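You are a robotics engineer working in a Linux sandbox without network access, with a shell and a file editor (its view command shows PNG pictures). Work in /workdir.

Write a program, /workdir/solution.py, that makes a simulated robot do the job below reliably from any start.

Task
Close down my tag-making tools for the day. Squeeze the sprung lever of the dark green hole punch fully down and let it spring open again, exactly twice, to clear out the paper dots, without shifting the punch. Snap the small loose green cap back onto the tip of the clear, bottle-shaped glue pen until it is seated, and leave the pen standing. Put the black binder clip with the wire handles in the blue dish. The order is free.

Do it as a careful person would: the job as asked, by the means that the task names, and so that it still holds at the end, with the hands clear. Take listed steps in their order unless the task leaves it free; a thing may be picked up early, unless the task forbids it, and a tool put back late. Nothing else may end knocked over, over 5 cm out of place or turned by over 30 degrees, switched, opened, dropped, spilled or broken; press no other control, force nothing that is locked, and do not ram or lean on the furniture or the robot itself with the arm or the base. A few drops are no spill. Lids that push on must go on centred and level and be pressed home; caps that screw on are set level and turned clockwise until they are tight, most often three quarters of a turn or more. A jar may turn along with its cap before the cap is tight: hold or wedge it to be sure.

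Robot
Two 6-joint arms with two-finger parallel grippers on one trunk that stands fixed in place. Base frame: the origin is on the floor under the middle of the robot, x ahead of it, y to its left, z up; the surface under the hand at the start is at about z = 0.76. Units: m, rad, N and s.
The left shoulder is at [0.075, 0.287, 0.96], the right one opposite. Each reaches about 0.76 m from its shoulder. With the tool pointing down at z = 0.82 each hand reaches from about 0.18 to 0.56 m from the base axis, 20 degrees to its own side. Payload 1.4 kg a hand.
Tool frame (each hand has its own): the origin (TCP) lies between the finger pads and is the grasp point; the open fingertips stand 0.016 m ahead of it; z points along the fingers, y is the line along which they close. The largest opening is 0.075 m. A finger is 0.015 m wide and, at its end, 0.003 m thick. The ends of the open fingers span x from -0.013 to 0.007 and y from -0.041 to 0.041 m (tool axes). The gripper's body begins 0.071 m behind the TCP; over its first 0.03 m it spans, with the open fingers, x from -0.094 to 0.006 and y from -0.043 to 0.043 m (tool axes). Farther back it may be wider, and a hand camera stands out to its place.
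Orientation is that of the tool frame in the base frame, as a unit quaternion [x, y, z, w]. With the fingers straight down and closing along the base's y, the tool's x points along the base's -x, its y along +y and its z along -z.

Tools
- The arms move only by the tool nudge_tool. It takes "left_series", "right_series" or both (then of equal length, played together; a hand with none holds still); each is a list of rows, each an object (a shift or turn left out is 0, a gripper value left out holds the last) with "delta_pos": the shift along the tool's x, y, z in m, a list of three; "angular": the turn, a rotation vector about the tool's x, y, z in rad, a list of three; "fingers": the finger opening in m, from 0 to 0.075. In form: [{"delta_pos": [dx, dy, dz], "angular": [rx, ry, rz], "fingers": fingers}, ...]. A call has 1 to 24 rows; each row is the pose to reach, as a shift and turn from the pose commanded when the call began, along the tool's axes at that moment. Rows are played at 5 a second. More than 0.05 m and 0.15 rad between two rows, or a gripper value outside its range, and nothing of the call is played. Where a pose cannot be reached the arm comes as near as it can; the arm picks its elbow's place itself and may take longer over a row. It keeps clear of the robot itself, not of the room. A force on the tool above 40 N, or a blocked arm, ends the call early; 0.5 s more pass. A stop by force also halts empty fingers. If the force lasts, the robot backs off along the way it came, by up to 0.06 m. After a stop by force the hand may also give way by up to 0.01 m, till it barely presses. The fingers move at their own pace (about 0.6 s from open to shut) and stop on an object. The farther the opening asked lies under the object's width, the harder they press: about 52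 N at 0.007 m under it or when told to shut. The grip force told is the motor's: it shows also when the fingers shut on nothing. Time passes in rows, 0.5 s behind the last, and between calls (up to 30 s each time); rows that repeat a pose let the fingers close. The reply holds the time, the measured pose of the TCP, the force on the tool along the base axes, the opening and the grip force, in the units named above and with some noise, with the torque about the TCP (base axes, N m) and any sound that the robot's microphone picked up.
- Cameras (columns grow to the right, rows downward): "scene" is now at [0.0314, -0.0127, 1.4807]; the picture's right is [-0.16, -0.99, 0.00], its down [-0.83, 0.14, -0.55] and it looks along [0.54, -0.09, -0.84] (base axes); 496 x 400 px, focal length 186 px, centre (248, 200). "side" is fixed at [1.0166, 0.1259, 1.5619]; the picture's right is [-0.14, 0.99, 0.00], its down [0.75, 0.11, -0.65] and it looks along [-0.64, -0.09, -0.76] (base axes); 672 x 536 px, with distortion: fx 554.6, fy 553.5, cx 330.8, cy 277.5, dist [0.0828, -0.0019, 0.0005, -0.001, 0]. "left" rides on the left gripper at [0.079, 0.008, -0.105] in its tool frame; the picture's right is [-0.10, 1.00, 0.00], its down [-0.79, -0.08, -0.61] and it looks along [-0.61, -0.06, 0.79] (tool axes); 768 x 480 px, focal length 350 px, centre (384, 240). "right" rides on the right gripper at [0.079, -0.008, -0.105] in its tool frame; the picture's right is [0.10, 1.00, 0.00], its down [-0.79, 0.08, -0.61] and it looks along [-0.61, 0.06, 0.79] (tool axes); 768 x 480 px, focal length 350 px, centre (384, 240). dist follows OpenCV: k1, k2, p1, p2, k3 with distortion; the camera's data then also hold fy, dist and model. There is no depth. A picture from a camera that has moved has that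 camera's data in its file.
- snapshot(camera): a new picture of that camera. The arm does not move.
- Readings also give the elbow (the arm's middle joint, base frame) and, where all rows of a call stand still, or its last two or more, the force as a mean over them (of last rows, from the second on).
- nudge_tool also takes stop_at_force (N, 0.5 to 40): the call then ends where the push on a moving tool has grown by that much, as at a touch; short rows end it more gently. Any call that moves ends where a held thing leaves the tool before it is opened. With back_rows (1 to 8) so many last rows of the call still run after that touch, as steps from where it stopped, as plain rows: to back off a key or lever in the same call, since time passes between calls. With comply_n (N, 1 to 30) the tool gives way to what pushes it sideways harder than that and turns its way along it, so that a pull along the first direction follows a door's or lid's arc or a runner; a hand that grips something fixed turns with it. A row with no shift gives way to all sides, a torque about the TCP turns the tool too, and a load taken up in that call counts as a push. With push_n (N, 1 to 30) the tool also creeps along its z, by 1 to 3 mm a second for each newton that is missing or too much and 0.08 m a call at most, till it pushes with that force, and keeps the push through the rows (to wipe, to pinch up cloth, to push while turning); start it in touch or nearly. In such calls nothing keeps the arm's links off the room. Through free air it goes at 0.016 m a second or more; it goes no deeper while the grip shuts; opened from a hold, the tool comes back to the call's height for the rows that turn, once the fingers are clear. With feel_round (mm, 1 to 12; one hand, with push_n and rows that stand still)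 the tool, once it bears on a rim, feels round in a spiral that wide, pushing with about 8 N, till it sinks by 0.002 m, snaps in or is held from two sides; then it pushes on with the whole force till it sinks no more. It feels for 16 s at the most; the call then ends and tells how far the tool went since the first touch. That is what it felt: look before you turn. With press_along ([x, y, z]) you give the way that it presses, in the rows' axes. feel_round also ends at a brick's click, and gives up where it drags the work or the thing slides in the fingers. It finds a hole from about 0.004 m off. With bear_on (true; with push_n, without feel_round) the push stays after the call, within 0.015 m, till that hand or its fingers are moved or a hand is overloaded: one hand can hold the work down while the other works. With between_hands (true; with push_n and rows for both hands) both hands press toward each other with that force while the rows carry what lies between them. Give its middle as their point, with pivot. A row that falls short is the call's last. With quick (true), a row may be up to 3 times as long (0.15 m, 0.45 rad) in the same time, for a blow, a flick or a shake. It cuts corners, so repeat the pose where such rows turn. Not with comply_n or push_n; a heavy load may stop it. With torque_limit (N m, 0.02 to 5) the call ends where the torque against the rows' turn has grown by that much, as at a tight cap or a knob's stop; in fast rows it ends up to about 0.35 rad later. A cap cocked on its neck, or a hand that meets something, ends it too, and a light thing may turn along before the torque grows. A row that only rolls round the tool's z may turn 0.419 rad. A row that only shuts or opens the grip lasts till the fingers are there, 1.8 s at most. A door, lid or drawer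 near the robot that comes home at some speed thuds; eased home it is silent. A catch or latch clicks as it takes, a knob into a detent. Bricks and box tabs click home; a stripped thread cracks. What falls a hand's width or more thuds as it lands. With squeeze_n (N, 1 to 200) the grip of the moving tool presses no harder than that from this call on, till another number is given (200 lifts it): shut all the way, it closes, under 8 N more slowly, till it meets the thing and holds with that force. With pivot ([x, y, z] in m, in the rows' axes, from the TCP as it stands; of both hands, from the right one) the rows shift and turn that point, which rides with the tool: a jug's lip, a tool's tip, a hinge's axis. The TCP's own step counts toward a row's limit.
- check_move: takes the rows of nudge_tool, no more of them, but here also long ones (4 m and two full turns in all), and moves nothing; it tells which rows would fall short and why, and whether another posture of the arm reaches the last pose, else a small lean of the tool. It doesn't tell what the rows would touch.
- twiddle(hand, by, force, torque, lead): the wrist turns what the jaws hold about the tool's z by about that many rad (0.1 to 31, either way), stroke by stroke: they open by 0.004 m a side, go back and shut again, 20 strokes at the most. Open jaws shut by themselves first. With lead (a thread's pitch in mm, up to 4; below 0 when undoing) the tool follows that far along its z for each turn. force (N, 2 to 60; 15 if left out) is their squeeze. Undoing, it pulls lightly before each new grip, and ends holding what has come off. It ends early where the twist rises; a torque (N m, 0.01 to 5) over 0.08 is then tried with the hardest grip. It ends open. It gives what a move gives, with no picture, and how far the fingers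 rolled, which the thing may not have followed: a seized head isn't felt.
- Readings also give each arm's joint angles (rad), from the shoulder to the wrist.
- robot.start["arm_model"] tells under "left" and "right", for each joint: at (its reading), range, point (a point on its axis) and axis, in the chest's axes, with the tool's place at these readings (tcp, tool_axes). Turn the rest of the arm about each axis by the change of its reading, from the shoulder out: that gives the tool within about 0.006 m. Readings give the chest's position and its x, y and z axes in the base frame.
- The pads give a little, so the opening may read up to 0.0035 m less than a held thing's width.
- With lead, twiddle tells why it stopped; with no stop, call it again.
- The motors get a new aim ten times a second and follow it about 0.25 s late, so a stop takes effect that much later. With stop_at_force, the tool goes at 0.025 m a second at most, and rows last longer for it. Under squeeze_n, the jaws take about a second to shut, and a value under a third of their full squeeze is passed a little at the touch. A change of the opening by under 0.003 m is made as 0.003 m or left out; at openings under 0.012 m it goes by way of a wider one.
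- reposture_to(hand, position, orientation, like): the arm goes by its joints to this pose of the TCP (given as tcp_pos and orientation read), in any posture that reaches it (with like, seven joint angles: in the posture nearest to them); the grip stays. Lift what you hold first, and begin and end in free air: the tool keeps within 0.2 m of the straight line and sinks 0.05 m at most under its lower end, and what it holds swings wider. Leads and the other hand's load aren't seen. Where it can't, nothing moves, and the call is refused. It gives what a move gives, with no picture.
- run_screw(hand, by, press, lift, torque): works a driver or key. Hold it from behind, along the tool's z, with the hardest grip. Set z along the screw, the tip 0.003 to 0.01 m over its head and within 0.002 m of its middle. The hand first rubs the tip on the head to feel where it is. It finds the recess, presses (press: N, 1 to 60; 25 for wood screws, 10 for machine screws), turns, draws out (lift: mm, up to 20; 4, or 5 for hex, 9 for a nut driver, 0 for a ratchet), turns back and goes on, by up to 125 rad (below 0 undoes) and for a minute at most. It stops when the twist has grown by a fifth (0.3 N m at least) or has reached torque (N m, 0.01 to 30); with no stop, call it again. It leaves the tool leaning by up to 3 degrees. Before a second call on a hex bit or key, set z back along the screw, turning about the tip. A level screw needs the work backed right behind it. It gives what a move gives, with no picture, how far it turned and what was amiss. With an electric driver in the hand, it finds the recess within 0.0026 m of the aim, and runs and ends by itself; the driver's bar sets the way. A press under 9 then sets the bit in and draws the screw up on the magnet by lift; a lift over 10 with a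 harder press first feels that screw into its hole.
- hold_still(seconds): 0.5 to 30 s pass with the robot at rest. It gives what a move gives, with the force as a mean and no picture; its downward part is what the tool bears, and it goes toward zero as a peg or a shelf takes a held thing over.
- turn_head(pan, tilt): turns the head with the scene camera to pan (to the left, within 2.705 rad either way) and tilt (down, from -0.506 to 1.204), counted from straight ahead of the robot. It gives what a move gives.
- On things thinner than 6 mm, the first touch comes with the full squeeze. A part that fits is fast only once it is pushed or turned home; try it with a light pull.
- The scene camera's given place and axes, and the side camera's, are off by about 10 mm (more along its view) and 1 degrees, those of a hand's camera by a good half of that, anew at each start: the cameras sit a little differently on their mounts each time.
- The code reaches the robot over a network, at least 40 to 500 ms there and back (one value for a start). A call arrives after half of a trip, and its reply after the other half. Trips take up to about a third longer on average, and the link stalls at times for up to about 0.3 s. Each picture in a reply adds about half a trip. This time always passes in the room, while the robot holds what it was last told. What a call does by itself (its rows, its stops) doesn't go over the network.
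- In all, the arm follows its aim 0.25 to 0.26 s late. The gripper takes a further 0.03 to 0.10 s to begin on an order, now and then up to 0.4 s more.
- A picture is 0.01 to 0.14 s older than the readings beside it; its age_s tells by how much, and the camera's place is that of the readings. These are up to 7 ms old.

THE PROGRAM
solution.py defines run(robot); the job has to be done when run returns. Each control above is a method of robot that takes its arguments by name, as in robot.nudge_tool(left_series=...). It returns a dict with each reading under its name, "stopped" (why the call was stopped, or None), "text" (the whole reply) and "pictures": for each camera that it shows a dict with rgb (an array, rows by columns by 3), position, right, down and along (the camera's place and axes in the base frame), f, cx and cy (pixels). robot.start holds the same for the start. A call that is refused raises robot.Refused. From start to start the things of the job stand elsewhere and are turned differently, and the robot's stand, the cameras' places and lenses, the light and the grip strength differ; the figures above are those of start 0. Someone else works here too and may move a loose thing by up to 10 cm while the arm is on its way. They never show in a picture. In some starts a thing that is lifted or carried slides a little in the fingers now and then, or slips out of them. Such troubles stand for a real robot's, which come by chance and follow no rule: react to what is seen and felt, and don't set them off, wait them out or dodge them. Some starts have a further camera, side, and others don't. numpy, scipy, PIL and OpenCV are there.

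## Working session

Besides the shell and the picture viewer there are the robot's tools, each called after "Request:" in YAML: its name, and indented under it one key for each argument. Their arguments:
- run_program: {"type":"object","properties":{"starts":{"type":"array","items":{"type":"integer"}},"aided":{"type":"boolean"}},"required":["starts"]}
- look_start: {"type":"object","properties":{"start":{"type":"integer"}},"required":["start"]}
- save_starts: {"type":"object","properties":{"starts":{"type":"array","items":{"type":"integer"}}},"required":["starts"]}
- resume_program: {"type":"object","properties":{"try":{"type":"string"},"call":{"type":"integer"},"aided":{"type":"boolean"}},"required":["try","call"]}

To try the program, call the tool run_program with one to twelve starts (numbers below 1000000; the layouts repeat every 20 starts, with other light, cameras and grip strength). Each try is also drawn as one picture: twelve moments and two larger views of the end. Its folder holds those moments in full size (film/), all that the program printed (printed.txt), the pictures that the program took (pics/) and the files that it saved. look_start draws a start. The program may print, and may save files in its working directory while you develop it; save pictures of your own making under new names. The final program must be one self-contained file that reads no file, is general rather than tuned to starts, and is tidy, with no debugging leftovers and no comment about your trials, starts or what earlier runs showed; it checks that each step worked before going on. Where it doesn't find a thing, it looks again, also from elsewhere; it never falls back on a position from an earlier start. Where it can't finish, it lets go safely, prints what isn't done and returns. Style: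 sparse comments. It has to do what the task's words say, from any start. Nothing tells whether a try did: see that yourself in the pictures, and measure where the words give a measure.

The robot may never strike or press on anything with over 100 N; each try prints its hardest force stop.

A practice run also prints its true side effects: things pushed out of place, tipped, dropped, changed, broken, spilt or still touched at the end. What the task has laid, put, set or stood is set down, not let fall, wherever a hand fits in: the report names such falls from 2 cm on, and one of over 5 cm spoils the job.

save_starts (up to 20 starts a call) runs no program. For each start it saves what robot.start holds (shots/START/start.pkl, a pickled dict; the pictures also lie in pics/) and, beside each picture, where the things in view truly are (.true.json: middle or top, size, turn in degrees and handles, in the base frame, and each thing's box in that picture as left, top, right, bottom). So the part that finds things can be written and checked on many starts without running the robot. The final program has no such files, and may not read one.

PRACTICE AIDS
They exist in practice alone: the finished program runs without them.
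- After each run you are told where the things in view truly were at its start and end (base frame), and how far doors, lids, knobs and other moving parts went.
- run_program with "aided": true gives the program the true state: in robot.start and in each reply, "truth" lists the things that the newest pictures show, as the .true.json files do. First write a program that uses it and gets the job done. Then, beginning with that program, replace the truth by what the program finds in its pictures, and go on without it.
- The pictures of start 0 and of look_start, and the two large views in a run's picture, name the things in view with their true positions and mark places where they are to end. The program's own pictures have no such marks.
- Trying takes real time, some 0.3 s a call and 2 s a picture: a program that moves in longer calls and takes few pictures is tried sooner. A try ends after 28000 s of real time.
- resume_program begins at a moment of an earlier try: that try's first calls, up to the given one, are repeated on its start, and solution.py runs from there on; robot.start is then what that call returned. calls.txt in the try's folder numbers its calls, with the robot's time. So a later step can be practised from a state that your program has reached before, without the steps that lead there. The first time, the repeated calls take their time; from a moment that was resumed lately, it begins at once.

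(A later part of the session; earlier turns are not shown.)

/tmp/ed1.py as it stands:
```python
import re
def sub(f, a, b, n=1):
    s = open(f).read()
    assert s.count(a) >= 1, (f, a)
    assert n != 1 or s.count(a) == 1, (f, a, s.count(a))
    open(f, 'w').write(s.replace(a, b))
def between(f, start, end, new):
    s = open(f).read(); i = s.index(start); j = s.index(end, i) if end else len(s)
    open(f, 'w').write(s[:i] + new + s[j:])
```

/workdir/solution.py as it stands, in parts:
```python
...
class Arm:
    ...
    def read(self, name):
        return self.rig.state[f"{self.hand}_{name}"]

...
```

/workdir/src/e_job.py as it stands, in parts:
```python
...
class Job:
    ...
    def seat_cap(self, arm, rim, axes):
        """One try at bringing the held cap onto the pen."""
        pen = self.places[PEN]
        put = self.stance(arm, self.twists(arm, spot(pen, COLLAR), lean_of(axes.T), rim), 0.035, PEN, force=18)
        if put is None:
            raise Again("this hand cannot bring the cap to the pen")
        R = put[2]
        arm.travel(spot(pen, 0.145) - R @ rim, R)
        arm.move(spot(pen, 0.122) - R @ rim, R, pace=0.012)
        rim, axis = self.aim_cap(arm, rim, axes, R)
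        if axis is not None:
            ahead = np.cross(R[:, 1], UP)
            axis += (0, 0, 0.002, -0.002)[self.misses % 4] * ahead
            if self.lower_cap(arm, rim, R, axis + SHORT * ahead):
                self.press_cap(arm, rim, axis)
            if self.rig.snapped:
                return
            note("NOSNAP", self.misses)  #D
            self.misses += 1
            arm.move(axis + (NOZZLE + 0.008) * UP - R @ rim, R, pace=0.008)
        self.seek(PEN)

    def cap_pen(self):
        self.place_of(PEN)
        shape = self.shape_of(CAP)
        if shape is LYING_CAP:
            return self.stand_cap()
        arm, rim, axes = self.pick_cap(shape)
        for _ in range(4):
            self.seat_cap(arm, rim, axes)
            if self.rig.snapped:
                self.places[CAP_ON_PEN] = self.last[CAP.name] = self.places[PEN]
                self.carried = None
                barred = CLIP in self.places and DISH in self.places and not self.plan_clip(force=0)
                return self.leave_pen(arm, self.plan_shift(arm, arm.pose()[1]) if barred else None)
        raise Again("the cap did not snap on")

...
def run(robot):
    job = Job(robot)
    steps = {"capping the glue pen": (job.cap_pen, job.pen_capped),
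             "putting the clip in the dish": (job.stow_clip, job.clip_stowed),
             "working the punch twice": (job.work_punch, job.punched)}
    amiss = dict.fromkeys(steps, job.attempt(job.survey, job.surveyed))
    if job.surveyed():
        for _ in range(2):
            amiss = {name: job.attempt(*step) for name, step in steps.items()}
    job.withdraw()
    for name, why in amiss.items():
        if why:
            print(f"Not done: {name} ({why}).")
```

```bash
cd /workdir && cp -r src src_v7 && python3 - <<'E'
exec(open('/tmp/ed1.py').read())
f='src/e_job.py'
sub(f,"(0, 0, 0.002, -0.002)[self.misses % 4]","(0, 0.002, 0, -0.002)[self.misses % 4]")
sub(f,"""        for _ in range(4):
            self.seat_cap""","""        for _ in range(2):
            self.seat_cap""")
E
./build.sh final && python3 dev/lint.py; grep -n "note(\|#D" solution.py; wc -l solution.py; sed -n 1,360p solution.py
```

```text
undefined set()
1622 solution.py
"""Punch twice, cap the glue pen and put the binder clip in the dish.

The arms are soft and their readings are off, so the hand cameras first calibrate them on the
grain of the table top. Things are then found by fitting their outlines in several pictures.
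"""
from functools import lru_cache
from itertools import product

import cv2
import numpy as np
from scipy import ndimage
from scipy.optimize import minimize
from scipy.spatial.transform import Rotation

HANDS = ("left", "right")
TABLE = 0.76
UP = np.array([0.0, 0.0, 1.0])
CIRCLE = np.array([(np.cos(a), np.sin(a), 0) for a in np.arange(20) * np.pi / 10])
ELBOW = 0.55  # with a straighter elbow the force that is reckoned from the motors runs wild


class Trouble(Exception):
    """A step could not be done."""


class Again(Trouble):
    """A thing is not where it was taken to be, and the step has to begin anew."""


# ---------------------------------------------------------------- geometry

def norm(v):
    return float(np.linalg.norm(v))


def turn(v):
    return Rotation.from_rotvec(v).as_matrix()


def turn_of(R):
    return Rotation.from_matrix(R).as_rotvec()


def wrap(a):
    return (a + np.pi) % (2 * np.pi) - np.pi


def flat(angle):
    return np.array([np.cos(angle), np.sin(angle), 0.0])


def spot(xy, height=0.0):
    return np.array([xy[0], xy[1], TABLE + height])


def attitude(heading, lean, roll=0.0):
    """Fingers down, leaning towards the heading, then rolled about themselves."""
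    return turn(UP * heading) @ turn([0, -lean, 0]) @ np.diag([-1.0, 1, -1]) @ turn(UP * roll)


def ramp(x, low, high):
    return np.clip((x - low) / (high - low), 0, 1)


def lathe(*profile):
    """Points on a turned shape, from (height, radius) pairs in mm."""
    return np.vstack([r * CIRCLE + z * UP for z, r in profile]) / 1000


def prism(half, *outline):
    """Corners of an outline of (x, z) pairs in mm, drawn out to both sides."""
    return np.array([(x, side * half, z) for x, z in outline for side in (-1, 1)]) / 1000


def block(half, x0, x1, z0, z1):
    return prism(half, (x0, z0), (x1, z0), (x1, z1), (x0, z1))


def gripper(width):
    """The convex parts of a hand, in its tool frame: two fingers, body, wrist, camera."""
    finger = np.array([(-4, 0, 15.8), (7.8, 0, 15.8), (-4, 3, 15.8), (7.8, 3, 15.8),
                       (-90, 0, -64), (11, 0, -64), (-90, 12, -64), (11, 26, -64)]) / 1000 + [0, width / 2, 0]
    return [finger, finger * [1, -1, 1], block(50, -94, 10, -100, -64),
            block(32, -78, -10, -200, -100), block(20, 70, 104, -136, -102)]


def pose_gap(p, R, p0, R0):
    return np.r_[p - p0, turn_of(R @ R0.T)]


class Chain:
    """Kinematics of one arm."""

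    def __init__(self, model, chest):
        self.used = [i for i, a in enumerate(model["axis"]) if norm(a) > 0.5]
        self.zero = np.array(model["at"])[self.used]
        self.limits = np.array(model["range"])[self.used]
        self.limits[2, 0] = ELBOW
        self.points = np.array(model["point"])[self.used] + chest
        axes = np.array(model["axis"])[self.used]
        self.axes = axes / np.linalg.norm(axes, axis=1, keepdims=True)
        self.tcp = np.array(model["tcp"]) + chest
        self.tool = Rotation.from_matrix(np.array(model["tool_axes"]).T).as_matrix()

    def frames(self, q):
        R, t = np.eye(3), np.zeros(3)
        points, axes = np.empty((6, 3)), np.empty((6, 3))
        for i, step in enumerate(turn(self.axes * (q - self.zero)[:, None])):
            points[i], axes[i] = R @ self.points[i] + t, R @ self.axes[i]
            R = R @ step
            t = points[i] - R @ self.points[i]
        return R @ self.tcp + t, R @ self.tool, points, axes

    def pose(self, q):
        return self.frames(q)[:2]

    def jacobian(self, q, offset=(0, 0, 0)):
        """Place of a point of the tool, the tool's axes and their Jacobian."""
        p, R, points, axes = self.frames(q)
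        p = p + R @ offset
        return p, R, np.vstack([np.cross(axes, p - points).T, axes.T])

    def solve(self, p, R, q, margin=0.0):
        """Joint angles nearest to q for a pose, and by how much they miss it. At a joint's end, the lean gives way."""
        low, high = self.limits[:, 0] + margin, self.limits[:, 1] - margin

        def damped(J, gap, turning):
            weight = np.repeat([1, turning], 3)
            J = J * weight[:, None]
            return np.linalg.solve(J.T @ J + 2e-5 * np.eye(6), J.T @ (gap * weight))

        for _ in range(40):
            p0, R0, J = self.jacobian(q)
            gap = pose_gap(p, R, p0, R0)
            miss = norm(gap * np.repeat([1, 0.3], 3))
            if miss < 2e-5:
                break
            step = damped(J, gap, 0.3)
            stuck = ((q <= low) & (step < 0)) | ((q >= high) & (step > 0))
            if stuck.any():
                step = damped(J * ~stuck, gap, 0.1)
            step *= 0.4 / max(np.abs(step).max(), 0.4)
            q, last = np.clip(q + step, low, high), q
            if norm(q - last) < 1e-4:
                break
        return q, miss

    def load(self, q):
        """Rough torques of the arm's own weight."""
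        p, _, points, axes = self.frames(q)
        torque = np.zeros(6)
        for first, at, kilos in ((2, points[2], 1.2), (3, points[3], 0.8), (5, 0.75 * points[5] + 0.25 * p, 1.1)):
            torque[:first] += np.sum(axes * np.cross(at - points, -9.81 * kilos * UP), axis=1)[:first]
        return torque


# ---------------------------------------------------------------- cameras and calibration

FINGERTIP = np.array([0.0069, 0.0015, 0.0149])
GIVE = np.array([0, 0.00075, 0.0015, 0.005, 0.005, 0])
GRID = np.array([[0, 0.001, 0.1], [0.001, 0, -0.5], [0, 0, 1]])
GRID_SIZE = (1050, 750)


def colours(rgb, hint=None):
    """Redness, blueness and brightness on a log scale, counted from the table's, and the table's own."""
    f = np.log(rgb.astype(np.float32) + 6)
    c = np.dstack([f[..., 0] - f[..., 1], f[..., 2] - f[..., 1], f[..., 1]])
    s = cv2.resize(c, None, fx=0.125, fy=0.125, interpolation=cv2.INTER_AREA).reshape(-1, 3)
    s = s[s[:, 2] > np.percentile(s[:, 2], 45)]
    if hint is None:
        counts, edges, _ = np.histogram2d(s[:, 0], s[:, 1], 100, [[-0.5, 0.5]] * 2)
        counts = ndimage.gaussian_filter(counts, 1.5)
        peaks = np.argwhere((counts == ndimage.maximum_filter(counts, 7)) & (counts > 0.2 * counts.max()))
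        hint = edges[peaks[np.argmax(peaks[:, 1] - peaks[:, 0])]] + 0.005
    table = np.r_[hint[:2], np.median(s[:, 2])]
    for _ in range(2):
        alike = s[np.abs(s[:, :2] - table[:2]).max(axis=1) < 0.035]
        if len(alike) > 60:
            table = np.median(alike, axis=0)
    return c - table.astype(np.float32), table


class View:
    """One picture and the place that it was taken from."""

    def __init__(self, picture, hand=None, hint=None):
        self.hand = hand
        self.rgb = np.ascontiguousarray(picture["rgb"])
        self.c = np.array(picture["position"], float)
        self.R = Rotation.from_matrix(np.c_[picture["right"], picture["down"], picture["along"]]).as_matrix()
        self.K = np.array([[picture["f"], 0, picture["cx"] - 0.5],
                           [0, picture.get("fy", picture["f"]), picture["cy"] - 0.5], [0, 0, 1]])
        colour, self.white = colours(self.rgb, hint)
        red, blue, light = cv2.split(cv2.GaussianBlur(colour, (0, 0), 1.5))
        self.bare = (np.abs(red) < 0.05) & (np.abs(blue) < 0.065) & (light > -0.5)
        pale = ramp(-red - 0.4 * blue, 0.03, 0.07) * ramp(red, -0.2, -0.15) * ramp(blue, -0.24, -0.18)
        pale *= ramp(light, -0.9, -0.6) * ramp(-blue, 0, 0.03) * ramp(-red, -0.02, 0.01)
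        grey = ramp(blue, -0.16, -0.09)
        red, blue, light = cv2.split(cv2.GaussianBlur(colour, (0, 0), 0.7))
        paints = {"green": ramp(-red, 0.1, 0.22) * ramp(-blue, -0.02, 0.02),
                  "blue": ramp(-red, 0.08, 0.16) * ramp(blue, -0.03, 0.02),
                  "black": ramp(-light, 0.55, 0.9) * ramp(-np.abs(red), -0.16, -0.1) * grey, "pale": pale}
        self.paints = {name: (255 * paint).astype(np.uint8) for name, paint in paints.items()}
        self.dull = (light < -0.3) & (red > -0.12)
        self.links, self.pinned = 0, False

    def project(self, points):
        x = (np.asarray(points) - self.c) @ self.R @ self.K.T
        return x[..., :2] / np.maximum(x[..., 2:], 1e-3)

    def sees(self, points, border=0):
        uv = self.project(points)
        return np.all((uv >= border) & (uv <= np.array(self.rgb.shape[1::-1]) - 1 - border), axis=-1)

    def bareness(self, points):
        """The share of these points that show as bare table."""
        u, v = self.project(points[self.sees(points)]).astype(int).T
        return np.sum(self.bare[v, u] & (self.clear[v, u] > 0)) / len(points)

    def rays(self, uv):
        uv = np.asarray(uv, float)
        return np.concatenate([uv, np.ones_like(uv[..., :1])], axis=-1) @ np.linalg.inv(self.K).T @ self.R.T

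    def lift(self, uv, height=0.0):
        """Where pixels lie on a level plane."""
        d = self.rays(uv)
        return self.c + d * (TABLE + height - self.c[2]) / np.minimum(d[..., 2:], -1e-3)

    def hide(self, parts):
        """Marks what the robot's own parts cover."""
        mask = np.zeros(self.dull.shape, np.uint8)
        for part in parts:
            ahead = part[(part - self.c) @ self.R[:, 2] > 0.02]
            if len(ahead) > 3:
                cv2.fillConvexPoly(mask, cv2.convexHull(np.round(self.project(ahead)).astype(np.int32)), 1)
        inner = cv2.erode(mask, np.ones((41, 41), np.uint8))
        outer = cv2.dilate(mask, np.ones((19, 19), np.uint8))
        self.clear = 255 * (1 - cv2.dilate(inner | (outer & self.dull), np.ones((3, 3), np.uint8)))

    def flatten(self):
        """The table's grain as seen from straight above."""
        c = self.c
        self.H = self.K @ self.R.T @ np.array([[1, 0, -c[0]], [0, 1, -c[1]], [0, 0, TABLE - c[2]]]) @ GRID
        rows, cols = np.mgrid[:self.rgb.shape[0], :self.rgb.shape[1]]
        d = self.rays(np.dstack([cols, rows])[::4, ::4])
        drop = -d[..., 2] / np.linalg.norm(d, axis=-1)
        near = (drop > 0.3) & (c[2] - TABLE < 0.55 * drop)
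        near = cv2.resize(near.astype(np.uint8), self.rgb.shape[1::-1], interpolation=cv2.INTER_NEAREST)
        bare = cv2.erode(self.bare.astype(np.uint8) & near, np.ones((7, 7), np.uint8), borderValue=0)
        back = cv2.WARP_INVERSE_MAP
        mask = cv2.warpPerspective(bare, self.H, GRID_SIZE, flags=back | cv2.INTER_NEAREST)
        ahead = self.H[2, 0] * np.arange(GRID_SIZE[0]) + self.H[2, 1] * np.arange(GRID_SIZE[1])[:, None] + self.H[2, 2]
        mask[ahead < 0.02] = 0
        grey = np.log(cv2.cvtColor(self.rgb.astype(np.float32), cv2.COLOR_RGB2GRAY) + 6)
        grey = cv2.GaussianBlur(grey, (0, 0), float(np.clip(0.14 / (c[2] - TABLE), 0.5, 1.2)))
        grey = cv2.warpPerspective(grey, self.H, GRID_SIZE, flags=back | cv2.INTER_LINEAR)
        m = mask.astype(np.float32)
        grain = (grey - cv2.blur(grey * m, (15, 15)) / (cv2.blur(m, (15, 15)) + 1e-4)) * m
        grain = cv2.GaussianBlur(grain, (0, 0), 0.7)
        grain /= np.sqrt(cv2.blur(grain * grain, (21, 21)) + 2e-6)
        self.grain = np.clip(grain * 40, -120, 120).astype(np.int8)
        self.core = cv2.erode(mask, np.ones((25, 25), np.uint8), borderValue=0)[::10, ::10] > 0

    def match(self, other, reach, half=16):
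        """Pixel pairs that show the same bit of table, each with its weight."""
        cells = np.argwhere(self.core & other.core) * 10
        edge = half + reach + 1
        cells = cells[(cells.min(axis=1) >= edge) & np.all(cells < np.array(GRID_SIZE[::-1]) - edge, axis=1)]
        cells = cells[np.random.default_rng(0).permutation(len(cells))[:48]]
        found = []
        for y, x in cells:
            patch = self.grain[y - half:y + half + 1, x - half:x + half + 1].astype(np.float32)
            area = other.grain[y - edge + 1:y + edge, x - edge + 1:x + edge].astype(np.float32)
            score = cv2.matchTemplate(area, patch, cv2.TM_CCORR) / (patch.size * 1600)
            _, best, _, (j, i) = cv2.minMaxLoc(score)
            if best < 0.3 or min(i, j) == 0 or max(i, j) == 2 * reach:
                continue
            w = score[i - 1:i + 2, j - 1:j + 2]
            mixed = (w[0, 2] + w[2, 0] - w[2, 2] - w[0, 0]) / 4
            bend = np.array([[2 * best - w[1, 2] - w[1, 0], mixed], [mixed, 2 * best - w[2, 1] - w[0, 1]]])
            if np.linalg.det(bend) < 1e-4:
                continue
            shift = np.linalg.solve(bend, [(w[1, 2] - w[1, 0]) / 2, (w[2, 1] - w[0, 1]) / 2])
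            if np.abs(shift).max() < 1.5:
                weight = np.linalg.cholesky(bend * 25 / max(1 - best, 0.25)).T[:, ::-1] * 1000
                found.append((x, y, x + j - reach + shift[0], y + i - reach + shift[1], *weight.ravel()))
        if len(found) < 8:
            return None
        found = np.array(found)
        _, good = cv2.findHomography(found[:, :2], found[:, 2:4], cv2.RANSAC, 1.5)
        if good is None or good.sum() < max(8, 0.3 * len(found)):
            return None
        found = found[good[:, 0] > 0]
        return (cv2.perspectiveTransform(found[None, :, :2].copy(), self.H)[0],
                cv2.perspectiveTransform(found[None, :, 2:4].copy(), other.H)[0], found[:, 4:].reshape(-1, 2, 2))

    def ground(self, uv):
        """Table points under pixels, and how they move with the camera."""
        d = self.rays(uv)
        arm = d * (TABLE - self.c[2]) / d[:, 2:]
        slide = np.zeros((len(uv), 2, 3))
        slide[:, 0, 0] = slide[:, 1, 1] = 1
        slide[:, :, 2] = -d[:, :2] / d[:, 2:]
        return (self.c + arm)[:, :2], np.concatenate([slide, np.cross(arm[:, None], slide)], axis=2)


def find_tips(grey, guesses):
    """The pixels of the two fingertips in a picture where only the fingers are dark."""
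    tips = []
    for u, v in np.round(guesses).astype(int):
        box = grey[v - 45:v + 60, u - 50:u + 50].astype(np.float32)
        dark = np.percentile(box, 5)
        labels, _ = ndimage.label(ndimage.binary_opening(box < 0.6 * dark + 0.4 * np.percentile(box, 80)))
        sizes = np.bincount(labels[-1], minlength=2)
        rows, cols = np.nonzero(labels == 1 + np.argmax(sizes[1:]))
        if len(rows) < 300 or rows.min() < 6:
            return None
        top = rows.min()
        mid = int(cols[rows <= top + 2].mean())
        if not 12 <= mid < box.shape[1] - 12:
            return None
        tip = box[top - 4:top + 6, mid - 10:mid + 11]
        light = np.median(tip[:2])
        cover = np.clip((light - tip) / (light - np.percentile(tip[-3:], 15)), -0.1, 1)
        cover[~ndimage.binary_dilation(cover > 0.4, iterations=2)] = 0
        area = np.cumsum(cover.sum(axis=1))
        if not 25 < area[-1] < 85:
            return None
        depth = np.interp(20, np.maximum.accumulate(area), np.arange(10) + 0.5)
        share = np.clip(depth + 0.5 - np.arange(10), 0, 1)[:, None] * cover
        tips.append((u - 60 + mid + share.sum(axis=0) @ np.arange(21) / share.sum(), v - 49 + top + depth - 3))
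    return np.array(tips)


class Body:
    """What is known of one arm's errors: joint zeros, the camera's mount, the shift and tilt of its foot."""

    SPREAD = np.r_[0.02, 0.006, 0.008, [0.035] * 3, [0.005] * 3, [0.006] * 3, [0.004] * 3, [0.015] * 2]

    def __init__(self, start, hand):
        self.chain = Chain(start["arm_model"][hand], np.array(start["chest position"]))
        view = View(start["pictures"][hand])
        R = Rotation.from_quat(start[hand + "_orientation"]).as_matrix()
        self.lens, self.facing, self.K = R.T @ (view.c - start[hand + "_tcp_pos"]), R.T @ view.R, view.K
        self.errors = np.zeros(17)
        self.tips = None

    def bend(self, q):
        return self.errors[:6] + GIVE * self.chain.load(q)

    def tool(self, q, offset=(0, 0, 0)):
        p, R, J = self.chain.jacobian(q + self.bend(q), offset)
        foot, tilt = self.chain.points[0], turn(np.r_[self.errors[15:], 0])
        return foot + self.errors[12:15] + tilt @ (p - foot), tilt @ R, np.vstack([tilt @ J[:3], tilt @ J[3:]])

    def joints(self, p, R, q, margin=0.0):
        """The readings at which the tool truly has this pose, and by how much they miss it."""
        foot, tilt = self.chain.points[0], turn(np.r_[self.errors[15:], 0])
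        true, miss = self.chain.solve(foot + tilt.T @ (p - foot - self.errors[12:15]), tilt.T @ R, q, margin)
```

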